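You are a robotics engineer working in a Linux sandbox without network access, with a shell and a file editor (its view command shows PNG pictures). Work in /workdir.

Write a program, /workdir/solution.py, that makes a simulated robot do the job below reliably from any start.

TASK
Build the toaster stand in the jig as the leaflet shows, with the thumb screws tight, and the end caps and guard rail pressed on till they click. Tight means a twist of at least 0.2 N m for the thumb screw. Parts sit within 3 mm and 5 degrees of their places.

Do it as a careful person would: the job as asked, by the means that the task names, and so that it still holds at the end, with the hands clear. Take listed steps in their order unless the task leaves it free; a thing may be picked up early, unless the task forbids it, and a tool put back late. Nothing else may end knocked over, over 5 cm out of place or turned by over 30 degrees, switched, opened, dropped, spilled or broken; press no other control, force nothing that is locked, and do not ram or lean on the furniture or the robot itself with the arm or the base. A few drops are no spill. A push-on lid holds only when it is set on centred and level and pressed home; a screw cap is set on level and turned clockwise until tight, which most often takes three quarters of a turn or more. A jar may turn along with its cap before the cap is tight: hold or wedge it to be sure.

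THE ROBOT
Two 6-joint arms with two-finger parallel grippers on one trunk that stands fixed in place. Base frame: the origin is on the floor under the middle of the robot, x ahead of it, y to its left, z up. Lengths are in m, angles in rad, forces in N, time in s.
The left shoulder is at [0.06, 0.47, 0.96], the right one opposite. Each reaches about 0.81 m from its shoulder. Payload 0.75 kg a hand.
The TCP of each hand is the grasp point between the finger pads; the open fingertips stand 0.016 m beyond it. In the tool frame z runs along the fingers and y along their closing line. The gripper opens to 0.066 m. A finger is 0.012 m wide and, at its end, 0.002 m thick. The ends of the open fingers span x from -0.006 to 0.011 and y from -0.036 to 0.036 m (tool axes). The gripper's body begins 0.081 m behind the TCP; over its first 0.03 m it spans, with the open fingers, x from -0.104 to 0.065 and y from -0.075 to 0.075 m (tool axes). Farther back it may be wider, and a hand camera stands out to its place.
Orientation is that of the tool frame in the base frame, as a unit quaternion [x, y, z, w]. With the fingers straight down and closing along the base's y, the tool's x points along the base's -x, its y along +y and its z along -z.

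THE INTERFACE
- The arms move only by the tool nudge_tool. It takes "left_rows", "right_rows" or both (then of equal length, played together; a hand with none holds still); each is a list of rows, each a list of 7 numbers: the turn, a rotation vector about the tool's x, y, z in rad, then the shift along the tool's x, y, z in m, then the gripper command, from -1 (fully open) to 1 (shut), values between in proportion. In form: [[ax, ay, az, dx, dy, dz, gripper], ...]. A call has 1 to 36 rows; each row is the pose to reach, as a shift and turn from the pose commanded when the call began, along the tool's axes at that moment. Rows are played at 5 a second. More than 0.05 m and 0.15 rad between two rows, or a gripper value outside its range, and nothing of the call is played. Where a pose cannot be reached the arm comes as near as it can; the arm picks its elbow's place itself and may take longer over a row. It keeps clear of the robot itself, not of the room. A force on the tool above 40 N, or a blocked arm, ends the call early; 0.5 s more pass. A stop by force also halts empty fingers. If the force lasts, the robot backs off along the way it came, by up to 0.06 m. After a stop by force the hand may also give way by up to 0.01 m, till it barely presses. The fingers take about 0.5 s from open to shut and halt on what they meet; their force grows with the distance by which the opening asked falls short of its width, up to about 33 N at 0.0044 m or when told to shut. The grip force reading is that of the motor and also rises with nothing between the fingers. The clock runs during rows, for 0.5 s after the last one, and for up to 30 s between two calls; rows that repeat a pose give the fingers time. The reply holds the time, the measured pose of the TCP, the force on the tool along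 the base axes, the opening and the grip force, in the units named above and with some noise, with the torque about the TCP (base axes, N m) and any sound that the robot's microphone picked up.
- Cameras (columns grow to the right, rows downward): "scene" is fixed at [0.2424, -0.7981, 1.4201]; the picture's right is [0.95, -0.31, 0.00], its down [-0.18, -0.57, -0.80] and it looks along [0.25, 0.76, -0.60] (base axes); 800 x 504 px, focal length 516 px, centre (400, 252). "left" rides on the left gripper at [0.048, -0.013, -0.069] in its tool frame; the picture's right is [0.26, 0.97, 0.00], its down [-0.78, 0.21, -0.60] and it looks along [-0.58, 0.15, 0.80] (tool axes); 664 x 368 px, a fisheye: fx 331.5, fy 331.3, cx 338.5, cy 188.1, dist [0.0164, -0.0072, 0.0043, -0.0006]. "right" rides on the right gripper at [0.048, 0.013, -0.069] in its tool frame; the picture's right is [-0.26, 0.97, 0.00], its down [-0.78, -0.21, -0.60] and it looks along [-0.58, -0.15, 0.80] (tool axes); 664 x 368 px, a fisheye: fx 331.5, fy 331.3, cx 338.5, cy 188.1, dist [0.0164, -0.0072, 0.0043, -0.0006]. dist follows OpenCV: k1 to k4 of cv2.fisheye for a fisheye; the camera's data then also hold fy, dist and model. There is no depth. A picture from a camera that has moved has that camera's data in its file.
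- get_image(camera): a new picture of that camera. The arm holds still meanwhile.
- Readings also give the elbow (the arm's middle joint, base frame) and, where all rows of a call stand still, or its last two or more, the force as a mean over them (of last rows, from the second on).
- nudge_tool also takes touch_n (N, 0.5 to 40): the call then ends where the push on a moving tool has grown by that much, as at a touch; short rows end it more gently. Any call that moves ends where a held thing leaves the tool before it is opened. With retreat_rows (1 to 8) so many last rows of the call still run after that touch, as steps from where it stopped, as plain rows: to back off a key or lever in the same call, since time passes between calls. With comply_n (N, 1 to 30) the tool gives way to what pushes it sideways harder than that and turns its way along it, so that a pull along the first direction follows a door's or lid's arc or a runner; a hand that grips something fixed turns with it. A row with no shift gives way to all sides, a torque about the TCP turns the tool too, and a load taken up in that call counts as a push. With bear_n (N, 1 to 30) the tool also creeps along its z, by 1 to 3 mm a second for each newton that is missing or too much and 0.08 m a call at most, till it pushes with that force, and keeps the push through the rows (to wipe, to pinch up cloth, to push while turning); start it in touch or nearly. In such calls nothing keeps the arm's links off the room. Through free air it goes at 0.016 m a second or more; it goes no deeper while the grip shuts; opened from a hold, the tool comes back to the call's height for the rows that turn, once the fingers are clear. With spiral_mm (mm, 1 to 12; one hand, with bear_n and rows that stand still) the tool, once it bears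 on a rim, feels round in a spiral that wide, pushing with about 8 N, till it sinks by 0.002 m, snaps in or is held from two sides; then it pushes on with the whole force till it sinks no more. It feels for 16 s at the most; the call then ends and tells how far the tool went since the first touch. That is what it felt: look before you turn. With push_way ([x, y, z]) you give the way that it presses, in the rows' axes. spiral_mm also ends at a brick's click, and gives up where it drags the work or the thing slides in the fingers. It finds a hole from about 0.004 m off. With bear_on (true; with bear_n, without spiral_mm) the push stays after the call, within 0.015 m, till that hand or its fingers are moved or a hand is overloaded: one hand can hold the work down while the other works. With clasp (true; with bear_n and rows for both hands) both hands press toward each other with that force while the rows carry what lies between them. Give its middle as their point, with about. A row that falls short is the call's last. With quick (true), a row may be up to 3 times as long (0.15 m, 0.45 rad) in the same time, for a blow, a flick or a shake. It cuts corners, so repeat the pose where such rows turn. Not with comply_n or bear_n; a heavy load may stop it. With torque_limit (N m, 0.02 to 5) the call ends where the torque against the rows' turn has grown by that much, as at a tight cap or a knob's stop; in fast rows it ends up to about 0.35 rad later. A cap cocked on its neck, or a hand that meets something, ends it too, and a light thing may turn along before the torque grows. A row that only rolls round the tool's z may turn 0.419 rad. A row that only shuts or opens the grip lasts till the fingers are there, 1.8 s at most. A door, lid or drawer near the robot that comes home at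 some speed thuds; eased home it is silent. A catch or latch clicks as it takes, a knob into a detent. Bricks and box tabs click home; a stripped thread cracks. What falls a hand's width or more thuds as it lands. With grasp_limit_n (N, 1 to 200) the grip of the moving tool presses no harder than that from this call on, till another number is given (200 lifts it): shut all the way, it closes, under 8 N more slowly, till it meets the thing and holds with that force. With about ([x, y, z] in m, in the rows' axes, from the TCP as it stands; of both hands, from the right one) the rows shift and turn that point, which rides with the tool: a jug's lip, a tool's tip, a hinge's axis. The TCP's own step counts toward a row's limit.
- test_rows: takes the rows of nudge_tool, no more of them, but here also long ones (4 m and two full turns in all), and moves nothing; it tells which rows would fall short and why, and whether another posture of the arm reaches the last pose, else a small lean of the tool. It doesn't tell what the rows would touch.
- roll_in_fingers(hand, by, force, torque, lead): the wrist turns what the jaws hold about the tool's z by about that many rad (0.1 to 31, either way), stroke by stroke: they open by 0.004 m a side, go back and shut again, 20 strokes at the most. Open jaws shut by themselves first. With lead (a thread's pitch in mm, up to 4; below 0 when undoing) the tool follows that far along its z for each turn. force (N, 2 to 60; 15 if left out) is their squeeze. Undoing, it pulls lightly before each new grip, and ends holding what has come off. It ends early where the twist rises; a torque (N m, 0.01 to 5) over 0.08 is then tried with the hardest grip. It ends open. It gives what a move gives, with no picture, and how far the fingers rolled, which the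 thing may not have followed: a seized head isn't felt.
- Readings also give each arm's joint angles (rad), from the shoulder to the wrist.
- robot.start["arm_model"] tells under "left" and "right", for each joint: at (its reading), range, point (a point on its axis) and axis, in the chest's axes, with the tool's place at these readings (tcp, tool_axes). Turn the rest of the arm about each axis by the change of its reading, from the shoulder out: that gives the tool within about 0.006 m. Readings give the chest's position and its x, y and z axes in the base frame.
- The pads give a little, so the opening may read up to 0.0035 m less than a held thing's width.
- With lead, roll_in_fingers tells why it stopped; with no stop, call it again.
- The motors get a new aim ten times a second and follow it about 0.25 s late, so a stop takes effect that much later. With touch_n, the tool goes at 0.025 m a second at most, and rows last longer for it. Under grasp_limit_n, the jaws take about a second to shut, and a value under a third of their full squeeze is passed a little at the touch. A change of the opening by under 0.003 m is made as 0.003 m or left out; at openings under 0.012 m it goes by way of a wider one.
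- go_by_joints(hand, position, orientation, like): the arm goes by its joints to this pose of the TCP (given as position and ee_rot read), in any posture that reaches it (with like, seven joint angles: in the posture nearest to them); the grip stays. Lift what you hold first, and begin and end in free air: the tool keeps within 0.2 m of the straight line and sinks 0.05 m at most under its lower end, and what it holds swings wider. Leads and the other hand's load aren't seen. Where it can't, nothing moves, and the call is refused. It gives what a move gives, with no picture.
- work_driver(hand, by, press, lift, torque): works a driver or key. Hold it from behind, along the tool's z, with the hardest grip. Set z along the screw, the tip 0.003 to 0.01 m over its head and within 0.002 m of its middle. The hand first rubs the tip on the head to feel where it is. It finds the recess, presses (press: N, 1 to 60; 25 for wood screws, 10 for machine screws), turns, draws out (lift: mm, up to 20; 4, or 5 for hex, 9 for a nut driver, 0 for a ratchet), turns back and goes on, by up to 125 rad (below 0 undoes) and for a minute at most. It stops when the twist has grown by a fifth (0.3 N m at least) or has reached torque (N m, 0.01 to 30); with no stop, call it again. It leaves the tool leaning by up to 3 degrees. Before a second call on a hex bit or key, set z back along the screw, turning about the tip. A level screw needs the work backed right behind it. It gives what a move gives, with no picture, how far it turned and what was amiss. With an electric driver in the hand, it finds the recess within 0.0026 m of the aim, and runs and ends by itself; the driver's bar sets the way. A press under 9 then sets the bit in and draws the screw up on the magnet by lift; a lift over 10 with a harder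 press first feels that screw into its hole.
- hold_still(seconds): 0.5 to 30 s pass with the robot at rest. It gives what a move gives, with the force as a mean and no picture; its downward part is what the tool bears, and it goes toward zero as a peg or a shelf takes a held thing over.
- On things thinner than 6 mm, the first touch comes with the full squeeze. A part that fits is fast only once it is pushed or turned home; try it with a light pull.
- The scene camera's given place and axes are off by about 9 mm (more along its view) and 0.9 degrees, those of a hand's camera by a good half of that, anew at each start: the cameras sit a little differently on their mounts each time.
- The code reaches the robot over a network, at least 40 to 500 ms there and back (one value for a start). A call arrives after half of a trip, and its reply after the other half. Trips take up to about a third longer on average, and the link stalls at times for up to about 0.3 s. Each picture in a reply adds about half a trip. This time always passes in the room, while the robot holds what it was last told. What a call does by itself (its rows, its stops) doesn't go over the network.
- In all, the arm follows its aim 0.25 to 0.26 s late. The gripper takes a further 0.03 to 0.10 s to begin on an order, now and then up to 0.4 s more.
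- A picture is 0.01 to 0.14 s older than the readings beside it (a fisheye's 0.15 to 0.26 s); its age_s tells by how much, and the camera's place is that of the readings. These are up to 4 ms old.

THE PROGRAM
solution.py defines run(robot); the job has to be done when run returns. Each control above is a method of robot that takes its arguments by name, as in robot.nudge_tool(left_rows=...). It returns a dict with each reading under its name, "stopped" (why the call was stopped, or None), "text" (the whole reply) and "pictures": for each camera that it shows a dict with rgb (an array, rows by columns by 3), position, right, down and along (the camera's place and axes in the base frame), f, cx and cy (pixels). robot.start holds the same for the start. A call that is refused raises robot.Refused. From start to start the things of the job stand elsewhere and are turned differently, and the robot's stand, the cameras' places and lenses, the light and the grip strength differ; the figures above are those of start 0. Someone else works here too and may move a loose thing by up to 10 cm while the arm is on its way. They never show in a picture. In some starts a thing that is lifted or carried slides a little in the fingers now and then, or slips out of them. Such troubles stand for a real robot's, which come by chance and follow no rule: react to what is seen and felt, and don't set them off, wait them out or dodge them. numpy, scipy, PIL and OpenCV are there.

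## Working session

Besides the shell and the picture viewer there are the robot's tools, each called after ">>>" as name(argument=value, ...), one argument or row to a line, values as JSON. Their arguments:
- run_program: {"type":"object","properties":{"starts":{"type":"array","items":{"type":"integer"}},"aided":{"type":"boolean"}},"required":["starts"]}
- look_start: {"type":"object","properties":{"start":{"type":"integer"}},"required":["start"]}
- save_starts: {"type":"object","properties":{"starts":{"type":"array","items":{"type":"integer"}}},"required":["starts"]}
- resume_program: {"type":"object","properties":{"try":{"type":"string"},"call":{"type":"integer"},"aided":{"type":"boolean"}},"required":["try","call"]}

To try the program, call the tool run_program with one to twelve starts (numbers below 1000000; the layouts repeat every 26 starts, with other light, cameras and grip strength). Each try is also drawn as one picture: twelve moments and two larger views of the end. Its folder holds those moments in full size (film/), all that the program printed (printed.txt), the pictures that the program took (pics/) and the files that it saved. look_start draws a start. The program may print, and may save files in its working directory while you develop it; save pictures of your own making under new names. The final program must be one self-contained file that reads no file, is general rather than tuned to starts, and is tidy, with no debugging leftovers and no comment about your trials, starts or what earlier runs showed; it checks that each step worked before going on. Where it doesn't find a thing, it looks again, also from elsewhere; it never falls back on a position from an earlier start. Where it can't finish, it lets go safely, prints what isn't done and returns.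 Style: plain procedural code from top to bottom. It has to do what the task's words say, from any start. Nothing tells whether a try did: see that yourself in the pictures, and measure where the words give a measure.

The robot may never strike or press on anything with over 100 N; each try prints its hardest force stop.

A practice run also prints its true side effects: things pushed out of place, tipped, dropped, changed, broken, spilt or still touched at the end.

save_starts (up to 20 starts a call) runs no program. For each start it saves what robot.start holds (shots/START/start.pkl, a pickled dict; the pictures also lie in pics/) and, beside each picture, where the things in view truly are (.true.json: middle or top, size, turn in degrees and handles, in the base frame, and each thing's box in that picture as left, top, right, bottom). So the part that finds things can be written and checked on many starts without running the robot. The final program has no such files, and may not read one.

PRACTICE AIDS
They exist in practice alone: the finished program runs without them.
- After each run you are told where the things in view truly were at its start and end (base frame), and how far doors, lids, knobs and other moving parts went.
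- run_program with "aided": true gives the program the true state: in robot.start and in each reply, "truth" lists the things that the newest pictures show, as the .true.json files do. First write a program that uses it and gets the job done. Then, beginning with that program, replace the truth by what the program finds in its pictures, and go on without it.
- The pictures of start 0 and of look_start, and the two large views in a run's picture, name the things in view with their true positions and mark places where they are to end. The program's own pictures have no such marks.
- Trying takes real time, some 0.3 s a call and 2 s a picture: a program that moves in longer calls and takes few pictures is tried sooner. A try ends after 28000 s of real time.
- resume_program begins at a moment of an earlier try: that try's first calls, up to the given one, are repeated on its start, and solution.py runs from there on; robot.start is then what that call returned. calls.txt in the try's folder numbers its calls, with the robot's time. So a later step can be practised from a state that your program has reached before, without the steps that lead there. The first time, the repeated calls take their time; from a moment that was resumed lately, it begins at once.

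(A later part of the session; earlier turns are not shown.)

```bash
cd /workdir; cat src/l_hands.py
```

```text
# ---------------------------------------------------------------- keeping track

PADS = np.array([0.003, 0, 0.008])


def landmarks():
    return [thing for thing in world.things if thing.kind not in SMALL and not in_hand(thing)]


def look_at(camera, *things, but=None):
    """Take a picture and fit the large things and these to it; gives the view."""
    return look(camera, [*(other for other in landmarks() if not any(other is thing for thing in (*things, but))), *things])


def watch(arm, thing, points, before, close=False):
    """A picture of some points of a thing from a new side, in a list that is empty if the hand finds no way to one."""
    near, far = (0.1, 0.22) if close or thing.kind in SMALL else (0.2, 0.38)
    eyes = [view.pose[:3, 3] for view in before]
    if arm.held or not (go_to_see(arm, points, near, far, eyes, 10 * DEG) or go_to_see(arm, points, far, 2 * far, eyes, 10 * DEG)):
        return []
    return [look_at(arm.name, but=thing)]


def take_views(thing, views):
    for view in views:
        measure_things(view, [thing])
        trace("view", view.camera, view.fits[thing.name], snap(view))  #D
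    take_reading(world.reading)


def doubt_between(thing, other, points):
    """How unsure the places of some of a thing's points are, sideways, as seen from another body."""
    T, rates = place(thing), rates_between(thing, other)
    sideways = [(step_at(T[:3, 3], point) @ rates)[3:5] for point in carry(T, points)]
    return max(np.sqrt(np.linalg.eigvalsh(J @ world.spread @ J.T)[-1]) for J in sideways)


def unsettle_stand():
    for thing in landmarks():
        if thing.done or thing.kind == "jig":
            unsettle(thing, 0.1, 0.4)


def slip_of(thing, turn_deg, shift_mm):
    """The spread of a held thing that may have turned about the closing line and slid between the pads."""
    tool = place(thing.parent)
    M = step_at(carry(tool, PADS), place(thing)[:3, 3]) @ both(tool[:3, :3])
    pried = 2.5 if thing.kind in ("shelf", "rail") else 1
    return M @ size_of(turn_deg * np.array([0.4 * pried, 1, 0.4]), shift_mm * np.array([1, 0.3, 1])) @ M.T


def shifts_in_hand(arm, attempt):
    """Poses into which the held thing may have swung about the closing line; a rail also rolls about its wire."""
    thing, T, pads = arm.held, place(arm.held), carry(arm.pose, PADS)
    swings = (0, 20, -20, 45, -45, 75, -75) if thing.kind in SMALL else (0, 10, -10, 22, -22, 34, -34, 46, -46, 60, -60)
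    rolls = (0, 8, -8, 17, -17, 27, -27, 38, -38) if thing.kind == "rail" else (0,)
    return [turned(turned(T, roll * DEG * T[:3, 0], pads), swing * DEG * arm.pose[:3, 1], pads)
            for swing in swings[:3 + 4 * attempt] for roll in rolls]


def see_snapped(arm):
    """A brace held by its edges has snapped flat between the pads; its holes show which way it has rolled."""
    thing, views = arm.held, [look_at(arm.name)]
    T, pads = place(thing), carry(arm.pose, PADS)
    for end in carry(T, tips_of("brace")):
        views += watch(other_arm(arm), thing, end + np.outer((0, 0.015), Z), views, close=True)
    flat = turned(T, np.arctan2(T[:3, 2] @ arm.pose[:3, 1], T[:3, 1] @ arm.pose[:3, 1]) * T[:3, 0])
    starts = [turned(flat, swing * DEG * arm.pose[:3, 1], pads) for swing in (0, 8, -8, 18, -18)]
    flat = max((fit_near(thing, views, start, slip_of(thing, 6, 4)) for start in starts), key=lambda each: each.merit).pose
    options = [flat, turned(flat, np.pi / 2 * flat[:3, 0])]
    holes = [np.array([lay_on([view], BRACE_HOLES, T, size_of(0.1, 0.7), thing_hulls(thing))[2:] for view in views]) for T in options]
    trace("holes", holes[0].ravel(), holes[1].ravel())  #D
    thing.pose = inverse(arm.pose) @ options[int(np.argmax([(seen[:, 0] - 0.45) @ seen[:, 1] for seen in holes]))]
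    arm.width, thing.lodged = 15 * MM, False
    loosen(thing, slip_of(thing, 1.5, 1.5))
    take_views(thing, views)
    raise Trouble("it has snapped round in the fingers")


def see_held(arm, views=None):
    """Find how the held thing sits in the fingers; if it seems to have shifted, the other hand looks too."""
    if arm.held.kind == "brace" and arm.width > 0.02 and arm.opening < 0.0155:
        see_snapped(arm)
    thing, views = arm.held, views or [look_at(arm.name)]
    for attempt in range(4):
        T, slack, rolls = place(thing), 2.5 if thing.kind in SMALL else 1.5, thing.kind == "rail" and len(views) > 2
        best = near = fit_near(thing, views, T, slip_of(thing, slack, 1.5))
        if near.fit < (0.9 if rolls else 0.72) and near.count >= 12:
            fits = [fit_near(thing, views, start, slip_of(thing, 4 * slack, 4)) for start in shifts_in_hand(arm, attempt)]
            far = max(fits, key=lambda each: each.merit)
            best = far if far.fit > near.fit + (0.015 if rolls else 0.1) and far.merit > near.merit else near
            trace("held far", far.fit, far.count, step_between(T, far.pose) * np.repeat([1 / DEG, 1 / MM], 3))  #D
        trace("held", near.fit, near.count, in_hand_text(arm))  #D
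        if rolls:
            sure = best.fit > 0.8 - 0.05 * attempt
        else:
            sure = near.fit > 0.58 or near.count < 12 if best is near else best.fit > np.clip(near.fit + 0.2, 0.5, 0.62) and len(views) > 1
        if sure:
            if best is not near or rolls:
                thing.pose = inverse(arm.pose) @ best.pose
            loosen(thing, slack_of(thing, best.pose, 1.2) if rolls else slip_of(thing, slack, 1.5))
            return take_views(thing, views)
        for view in views[-1:]: snap(view)  #D
        if attempt < 3:
            points = ends_of("rail", T)[attempt % 2] if thing.kind == "rail" else carry(arm.pose, PADS)
            views = views + watch(other_arm(arm), thing, points, views, close=thing.kind == "rail")
    if thing.kind in SMALL:
        set_aside(arm)
    raise Trouble("it has shifted in the fingers")


# ---------------------------------------------------------------- taking and leaving

def go_to(arm, T):
    """Travel to a pose; if the other arm is in the way, it makes room."""
    q, other = readings_for(arm, T), other_arm(arm)
    if leeway(q) < -0.08:
        raise Trouble("it is out of reach")
    if not other.held and gap_between(arm, q) < FAR:
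        park(other)
    wide = ((0.036, 800), (0.029, 2000)) if load_of(arm) > HEAVY else ()
    if not travel(arm, q, (*wide, (0.025, 400), (0.019, 1200), (0.013, 1200))):
        if not other.held:
            park(other)
        if not travel(arm, q, ((0.013, 1200), (0.008, 2400))):
            raise Trouble("there is no way there")


def approach(arm, target, back, tolerance):
    """Bring the pads to a pose, or to some way before it, along the fingers."""
    return bring(arm, backed(target, back), [PADS], target[:3, 2], tolerance, 3)


def close_on(thing, grip):
    """Go for a thing and shut the fingers on it."""
    arm, opening = grip.arm, grip.width + 2 * grip.margin
    arm.grip = grip_for(opening)
    go_to(arm, backed(place(thing) @ grip.tool, BACK_OFF))
    if in_hand(thing):
        loosen(thing, slip_of(thing, 1.5, 1.5))
    else:
        unsettle(thing, 1.5 if thing.kind in SMALL else 0.4, 1.5)
    for back, tolerance in ((0.02, 1.5 * MM), (0, 1.2 * MM)):
        view = look_at(arm.name, thing)
        trace("before", thing.name, view.fits[thing.name], snap(view))  #D
        if belies(view, thing):
            trouble = "it is not where it was"
            break
        if not approach(arm, place(thing) @ grip.tool, back, tolerance):
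            trouble = "the fingers have met something"
            break
    else:
        set_grip(arm, 1.0)
        arm.width, arm.grip_cost, trouble = grip.width, grip.cost, "the fingers have missed it"
        trace("shut", arm.opening / MM, "of", grip.width / MM)  #D
        if max(grip.width - 4.5 * MM, 0.3 * grip.width) < arm.opening < grip.width + 1.6 * MM:
            return
        set_grip(arm, grip_for(max(opening, arm.opening + 0.006)))
    glide(arm, backed(place(thing) @ grip.tool, BACK_OFF))
    if not in_hand(thing) and thing.kind != "jig":
        forget(thing)
    raise Trouble(trouble)


def note_held(arm, thing, grip):
    """The fingers have drawn the thing between them."""
    attach(thing, arm)
    arm.held, arm.borne, wanted = thing, 1.0, inverse(grip.tool)
    loosen(thing, slip_of(thing, 1.5, 1))
    step = step_at(thing.pose[:3, 3], PADS) @ step_between(thing.pose, wanted)
    rates = np.zeros((3, len(world.spread)))
    rates[:, thing.slot] = step_at(thing.pose[:3, 3], PADS)[[0, 2, 4]]
    world.spread[thing.slot, thing.slot] += np.diag([step[0], 0, step[2], 0, step[4], 0]) ** 2
    learn(rates, step[[0, 2, 4]], np.diag([1.5 * DEG, 1.5 * DEG, 0.5 * MM]) ** 2)
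    thing.G0 = (arm, thing.pose.copy())  #D


def let_go(arm, opening, parent=None, spread=None):
    """Open the fingers and back off along them."""
    thing = arm.held
    if thing:
        attach(thing, parent)
        loosen(thing, size_of(1.5, 1.5) if spread is None else spread, middle_of(thing.form, place(thing)))
    arm.held = None
    set_grip(arm, grip_for(opening))
    glide(arm, backed(arm.pose, BACK_OFF))


def wiggle(arm, start, target, radius, twist=0.0):
    """Go from one pose to another in a widening and narrowing spiral."""
    step, shares = step_between(start, target), np.linspace(0, 1, 24)
    sizes, angles = np.sin((0.25 + 0.75 * shares) * np.pi), 23 * shares * np.pi / 4
    poses = [moved(start, share * step + size * np.array([0, 0, twist * np.sin(0.6 * a), radius * np.cos(a), radius * np.sin(a), 0]))
             for share, size, a in zip(shares, sizes, angles)]
    follow(arm, readings_for(arm, poses), free=False)


def way_out(thing):
    """The first shift that lifts a thing most freely from among the others."""
    arm, placed = in_hand(thing), obstacles([thing])
    ways = [Z, unit(0.1 * Z - arm.pose[:3, 2])] + [unit((np.cos(a), np.sin(a), rise)) for rise in (2, 0.8) for a in np.arange(8) * np.pi / 4]
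    balls = np.vstack([placed_balls(place(thing), thing.form.balls), placed_balls(arm.pose, hand_balls(arm, arm.opening))])
    before = room_gap(balls[:, None], placed)
    steps = np.linspace(0.15, 1, 7) * PICK_LIFTS[thing.kind]
    rubbing = [np.maximum(np.minimum(before, 2 * MM) - room_gap((balls + np.append(way, 0) * steps[:, None, None])[:, :, None], placed),
                          0).max(1).sum() + 0.01 * (1 - way[2]) for way in ways]
    return ways[int(np.argmin(rubbing))] * PICK_LIFTS[thing.kind]


def comes_along(arm, tray, height):
    """Whether a tray has risen with the part that is being drawn out of it."""
    unsettle(tray, 0.4, 1.5)
    views, T = [look_at(arm.name)], place(tray)
    M = step_at(middle_of(arm.held.form, place(arm.held)), T[:3, 3])
    lying = fit_near(tray, views, T, slack_of(tray, T, 1))
    risen = lying if lying.fit > 0.72 else fit_near(tray, views, raised(T, 0.8 * height), M @ size_of(250 * height, 300 * height) @ M.T)
    trace("tray", lying.fit, lying.count, risen.fit, snap(views[0]))  #D
    return risen.fit > max(lying.fit + 0.1, 0.6)


def draw_out(arm, bearer):
    """Lift the held part out of its hole; if it binds there, set it back and shake it loose."""
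    thing, start, tray = arm.held, arm.pose, bearer if "tray" in bearer.kind else None
    for radius in np.array([2.5 * (thing.kind == "rail" or not tray), 2.5, 3.5, 4.5]) * MM:
        last = start
        for height in (0.011, 0.024):
            if radius:
                wiggle(arm, last, raised(start, height), radius, 1.5 * DEG)
            else:
                glide(arm, raised(start, height), speed=0.2)
            last = raised(start, height)
            if tray and comes_along(arm, tray, height):
                break
        else:
            return glide(arm, raised(start, PICK_LIFTS[thing.kind]), speed=0.25)
        glide(arm, start, speed=0.15, free=False)
    let_go(arm, arm.width + 2 * MARGINS[-1], tray)
    raise Trouble("it sticks in its tray")


def draw_forth(shelf, grip):
    """Draw the shelf along its tray to where the fingers can come straight down on its pocket."""
    arm, tray = grip.arm, shelf.parent
    close_on(shelf, grip)
    start = shelf.home = place(shelf)
    note_held(arm, shelf, grip)
    arm.borne, hold = 0.4, inverse(shelf.pose)
    glide(arm, raised(start, 0.004) @ hold, raised(drawn_forth(start), 0.004) @ hold, speed=0.15, free=False)
    arm.borne = 0.0
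    glide(arm, drawn_forth(start) @ hold, speed=0.15, free=False)
    let_go(arm, grip.width + 2 * grip.margin)
    set_place(shelf, drawn_forth(start), size_of((0.2, 0.2, 3), (4, 4, 0.4)))
    if tray:
        unsettle(tray, 0.5, 2)
    if not shows(look_at(arm.name), shelf):
        forget(shelf)
        raise Trouble("it has not come along")


def rake(thing, plan):
    """Press the tips of the shut fingers lightly on a thing and drag it along."""
    arm, shift = plan.first.arm, plan.to.pose[:3, 3] - place(thing)[:3, 3]
    arm.grip, thing.raked = 1.0, thing.raked + 1
    go_to(arm, backed(place(thing) @ plan.first.tool, BACK_OFF))
    unsettle(thing, 1.5, 1.5)
    if not belies(look_at(arm.name, thing), thing):
        T = place(thing) @ plan.first.tool
        approach(arm, raised(T, 0.003), 0, 1.5 * MM)
        glide(arm, raised(T, -0.004), shifted(raised(T, -0.004), shift), shifted(raised(T, 0.004), shift), speed=0.15, free=False)
        glide(arm, backed(arm.pose, BACK_OFF))
        set_place(thing, shifted(place(thing), shift), size_of((1, 1, 10), (4, 4, 0.5)), thing.parent)
    arm.grip = -1.0
    forget(thing)


def slide_jig(socket, target):
    """Draw the jig along the table till one of its front sockets is at a place, in short steps and watching it."""
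    jig, lead, stops = things_of("jig")[0], 0.0, 0
    plan = drawing_plan(jig, [jig.pose], grips_of("jig").tools[:, 1, 3] * socket[1] > 0)
    if not plan:
        raise Trouble("the jig's socket is out of reach")
    arm = plan.first.arm
    close_on(jig, plan.first)
    hold = inverse(jig.pose) @ arm.pose
    for _ in range(14):
        rest, before = (target - carry(jig.pose, socket)) * (1, 1, 0), arm.pose[:3, 3]
        trace("slide", rest / MM, lead / MM, yaw_of(jig.pose) / DEG)  #D
        if norm(rest) < 3.5 * MM or arm.opening < 0.02 or stops > 1:
            break
        length = min(norm(rest), 0.01) + lead
        stops += not glide(arm, shifted(jig.pose @ hold, length * unit(rest)), speed=0.15, free=False)
        went = (arm.pose[:3, 3] - before) * (1, 1, 0)
        lead, jig.pose = np.clip(length - went @ unit(rest) - 2 * MM, 0, 0.035), shifted(jig.pose, went)
        for thing in landmarks():
            if thing.parent is None:
                unsettle(thing, *((0.3 + 120 * norm(went), 1 + 300 * norm(went)) if thing is jig else (0.3, 1.5)))
        unsettle_stand()
        for camera in ("scene", arm.name):
            look_at(camera)
    glide(arm, jig.pose @ hold, free=False)
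    let_go(arm, plan.first.width + 2 * plan.first.margin)
    unsettle(jig, 0.3, 1)
    look_at(arm.name)


def tip_up(arm):
    """Raise the shelf by its pocket till it all but hangs from the fingers, then lift it."""
    tools = tipping(place(arm.held)) @ inverse(arm.held.pose)
    arm.borne = 0.5
    follow(arm, paced(arm, [arm.q, *readings_for(arm, raised(tools[1:-1], -MM))], 0.4), free=False)
    arm.borne = 1.0
    glide(arm, tools[-1], speed=0.25)


def pick_up(thing, grip):
    arm, bearer = grip.arm, thing.parent
    close_on(thing, grip)
    thing.home, loose = place(thing), lies_loose(thing)
    note_held(arm, thing, grip)
    if thing.kind == "shelf":
        tip_up(arm)
    elif loose:
        glide(arm, shifted(arm.pose, way_out(thing)), speed=0.25)
    elif bearer and (thing.lodged or thing.kind in ("rail", "screw", "hook")):
        draw_out(arm, bearer)
    else:
        glide(arm, raised(arm.pose, PICK_LIFTS[thing.kind]), speed=0.25)
    trace("lifted", arm.opening / MM)  #D
    for other in world.things:
        if not other.done and other is not thing and norm(middle_of(other.form, place(other)) - thing.home[:3, 3]) < 0.2:
            unsettle(other, 0.3, 1.2 if other is bearer else 0.5)
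    see_held(arm)


def carry_to(arm, T):
    go_to(arm, T @ inverse(arm.held.pose))


def pass_over(thing, plan):
    """Pass a thing from one hand to the other in the air."""
    giver, taker = plan.first.arm, plan.last.arm
    carry_to(giver, plan.to.pose)
    views = [look_at(giver.name)]
    if thing.kind == "shelf":
        views += watch(taker, thing, carry(place(thing), [plan.last.tool[:3, 3], thing.form.centre]), [])
    see_held(giver, views)
    grip = Record(**{**vars(plan.last), "margin": MARGINS[thing.kind in SMALL]})
    close_on(thing, grip)
    giver.held = None
    set_grip(giver, grip_for(giver.width + 2 * grip.margin))
    note_held(taker, thing, grip)
    glide(giver, backed(giver.pose, BACK_OFF))
    park(giver)
    see_held(taker)


def put_down(arm, T, margin):
    """Leave the held thing at rest in a pose."""
    thing = arm.held
    carry_to(arm, raised(T, 0.03))
    see_held(arm)
    bring(arm, raised(T, 0.008) @ inverse(thing.pose), thing.pose[None, :3, 3], -Z, 2 * MM, 2)
    glide(arm, raised(T, -0.001) @ inverse(thing.pose), free=False)
    let_go(arm, arm.width + 2 * margin, spread=size_of(6, 3))
    thing.lodged, thing.moves = False, thing.moves + 1
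    view = look_at(arm.name, thing)
    trace("put down", view.fits[thing.name], snap(view))  #D
    if not shows(view, thing):
        forget(thing)
        raise Trouble("it has rolled away")
    note_bearers()


def set_aside(arm):
    """Be rid of the held thing: a small one is let go just over a free floor, another goes back to where it was."""
    thing, spots = arm.held, np.array(floor_spots())
    if thing.kind in SMALL and len(spots):
        turns = Rotation.random(2500, rng=RANDOM).as_matrix()
        poses, above, beside = laid_at(thing, spots[RANDOM.integers(len(spots), size=len(turns))], turns)
        costs = 60 * (turns @ thing.form.centre)[:, 2] - 60 * (turns @ thing.form.corners.T)[:, 2].min(1)
        costs += 6 * ramp(above, 0.012, 0.004) + 9 * (beside < MM)
        tools = raised(poses, 0.002) @ inverse(thing.pose)
        for _ in range(8):
            tight = room_gap(hand_at(arm, tools, np.full(len(tools), arm.opening + 0.016)), obstacles([thing])) < 2.5 * MM
            tools[tight, 2, 3] += 0.002
            costs += 0.6 * tight
        costs += 9 * tight + reach_cost(arm, 0, tools, raised(tools, 0.03), backed(tools, BACK_OFF))
        go_to(arm, raised(tools[costs.argmin()], 0.03))
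        glide(arm, tools[costs.argmin()], speed=0.2, free=False)
    else:
        way = tipping(thing.home)[::-1] if thing.kind == "shelf" else [raised(thing.home, PICK_LIFTS[thing.kind]), thing.home]
        carry_to(arm, way[0])
        glide(arm, *(T @ inverse(thing.pose) for T in way[1:]), speed=0.2, free=False)
    let_go(arm, arm.opening + 0.016)
    forget(thing)


# ---------------------------------------------------------------- fitting a part into its seat

def gauge(arm, seat):
    """Look, also with the other hand, until it is sure enough how the held part stands to its seat."""
    thing, other, tips = arm.held, other_arm(arm), tips_of(seat.kind)
    points = np.vstack([carry(place(thing), tips), carry(raised(goal_of(seat), DEPTHS[thing.kind]), tips)])
    views = [look_at(arm.name)]
    views += watch(other, thing, points, views)
    if seat.kind == "rail" or seat.kind == "brace" and arm.width > 0.02:
        for end in ends_of(seat.kind, raised(goal_of(seat), DEPTHS[seat.kind])) * 2:
            views += watch(other, thing, end, views, close=True)
    see_held(arm, views)
    for _ in range(2):
        trace("doubt", doubt_between(thing, seat.base, tips) / MM)  #D
        if doubt_between(thing, seat.base, tips) > (0.8 if thing.kind in SMALL else 0.6) * MM:
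            more = watch(other, thing, points, views)
            take_views(thing, more)
            views += more


def height_over(thing, goal):
    tips = tips_of(thing.kind)
    return carry(inverse(goal) @ place(thing), tips)[:, 2].mean() - tips[:, 2].mean()


def sink(arm, seat, turns):
    """Lower the held part into its seat; False if it stays on top."""
    thing, depth, opening = arm.held, DEPTHS[seat.kind], arm.opening
    goal = goal_of(seat, turns)
    tips = carry(thing.pose, tips_of(thing.kind))

    def tool_at(height):
        return raised(goal, height) @ inverse(thing.pose)

    bring(arm, tool_at(depth + 0.004), tips, -Z, 0.9 * MM, 5)
    height, lowest = depth + 0.004, seat.rest - 3 * MM
    while height > lowest:
        lower = max(height - (0.01 if height > depth else 0.008), lowest)
        glide(arm, tool_at(lower), start=tool_at(height), speed=0.15, free=False)
        height = lower
        trace("sink", height / MM, "is", height_over(thing, goal) / MM, off_target(arm, tool_at(height), tips, -Z)[0] / MM, arm.opening / MM)  #D
        for radius in (2.5 * MM, 4.5 * MM, None):
            if arm.opening < opening - 3.5 * MM:
                return False
            if height_over(thing, goal) < max(height, seat.rest) + 3.5 * MM:
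                break
            if radius is None:
                return False
            wiggle(arm, tool_at(height), tool_at(height), radius, 0.3 * radius / max(np.ptp(tips, axis=0).max() / 2, 0.02))
            trace("wiggled", height_over(thing, goal) / MM)  #D
    return True


def misfit(seat, T):
    """How far a part at this pose is from its seat, where 1 is the most that may be."""
    steps = np.array([step_between(goal_of(seat, k), T) for k in range(TURNS.get(seat.kind, 1))])
    if not seat.fast:
        steps[:, 5] -= np.clip(steps[:, 5], 0, seat.rest)
    if seat.kind == "screw":
        steps[:, 2] = 0
    leaning = np.linalg.norm(steps[:, :3], axis=1) / ((12 if seat.kind in SMALL else 4.5) * DEG)
    return np.maximum(leaning, np.linalg.norm(steps[:, 3:], axis=1) / (2.8 * MM)).min()


def whereabouts(thing, seat, turns, views):
    """Where the pictures show a part: in its seat, unless another pose fits them clearly better."""
    goal, depth = raised(goal_of(seat, turns), seat.rest * (not seat.fast)), DEPTHS[seat.kind]
    best = fit_near(thing, views, goal, slack_of(thing, goal, 0.8))
    best.astray = False
    if best.fit < 0.88:
        starts = [place(thing), raised(goal, depth / 3), raised(goal, 0.8 * depth)]
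        if seat.kind == "rail":
            for side, tip in itertools.product(SIDES, carry(goal, tips_of("rail"))):
                starts += [turned(goal, side * 3 * DEG * Z, tip), turned(goal, side * 10 * DEG * goal[:3, 0], tip + 0.061 * Z)]
        stray = max((fit_near(thing, views, T, slack_of(thing, T, 4)) for T in starts), key=lambda each: each.merit)
        stray.astray = misfit(seat, stray.pose) > 1
        trace("where", best.fit, best.count, "stray", stray.fit, stray.count, step_between(goal, stray.pose) * np.repeat([1 / DEG, 1 / MM], 3))  #D
        if stray.fit > max(best.fit + 0.06, 0.6) and stray.merit > best.merit:
            best = stray
    best.seated = best.fit > 0.58 and not best.astray
    return best


def has_gone_astray(arm, seat, turns):
    """Whether the held part is seen beside its seat; the other hand looks at a brace's far end and at both of the rail's."""
    thing, views = arm.held, [look_at(name) for name in HANDS]
    ends = sorted(ends_of(seat.kind, goal_of(seat)), key=lambda end: -norm(end[0] - arm.pose[:3, 3]))
    for end in ends[:{"brace": 1, "rail": 2}.get(seat.kind, 0)]:
        views += watch(other_arm(arm), thing, end, [], close=True)
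        snap(views[-1])  #D
    found = whereabouts(thing, seat, turns, views)
    return found.astray or found.fit < 0.5 and found.count > 100


def lift_off(arm, seat, turns):
    """Raise the held part till it is clear of its seat."""
    glide(arm, raised(arm.pose, DEPTHS[seat.kind] + 0.012 - height_over(arm.held, goal_of(seat, turns))), free=False)


def set_in(arm, seat, turns):
    """Bring the held part over its seat and lower it in."""
    thing, clicks, planned = arm.held, world.clicks, arm.held.pose
    carry_to(arm, raised(goal_of(seat, turns), DEPTHS[seat.kind] + 0.012))
    mark_point("hover")  #D
    for _ in range(3):
        gauge(arm, seat)
        if norm(step_between(planned, thing.pose)[:3]) > (15 if thing.kind in SMALL else 8) * DEG:
            raise Trouble("it has turned in the fingers")
        sunk = sink(arm, seat, turns)
        unsettle_stand()
        if world.clicks > clicks or sunk and not has_gone_astray(arm, seat, turns):
            return
        lift_off(arm, seat, turns)
    raise Trouble("it does not go in")


def seen_in(arm, thing, seat, turns):
    """Look whether a part that has been let go is in its seat, and from other sides if that is in doubt.

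    A hook's head looks much alike from all sides, so its wire has to be seen as well.
    """
    hook, views = seat.kind == "hook", [look_at(name, but=thing) for name in HANDS]
    points = carry(goal_of(seat), HOOK_POINTS if hook else np.vstack([tips_of(seat.kind), thing.form.centre]))
    if hook:
        views = watch(arm, thing, points, views) or views
    for watcher in (arm, other_arm(arm), None):
        found = whereabouts(thing, seat, turns, views)
        if found.seated and found.fit > 0.74 * hook or not watcher:
            break
        views += watch(watcher, thing, points, views)
    trace("seen", seat.name, found.fit, found.count, found.seated)  #D
    if found.fit > 0.58 + 0.06 * hook:
        set_place(thing, found.pose, slack_of(thing, found.pose, 1), seat.base)
        take_views(thing, views)
        return found.seated
    for view in views: snap(view)  #D
    forget(thing)
    return False
```

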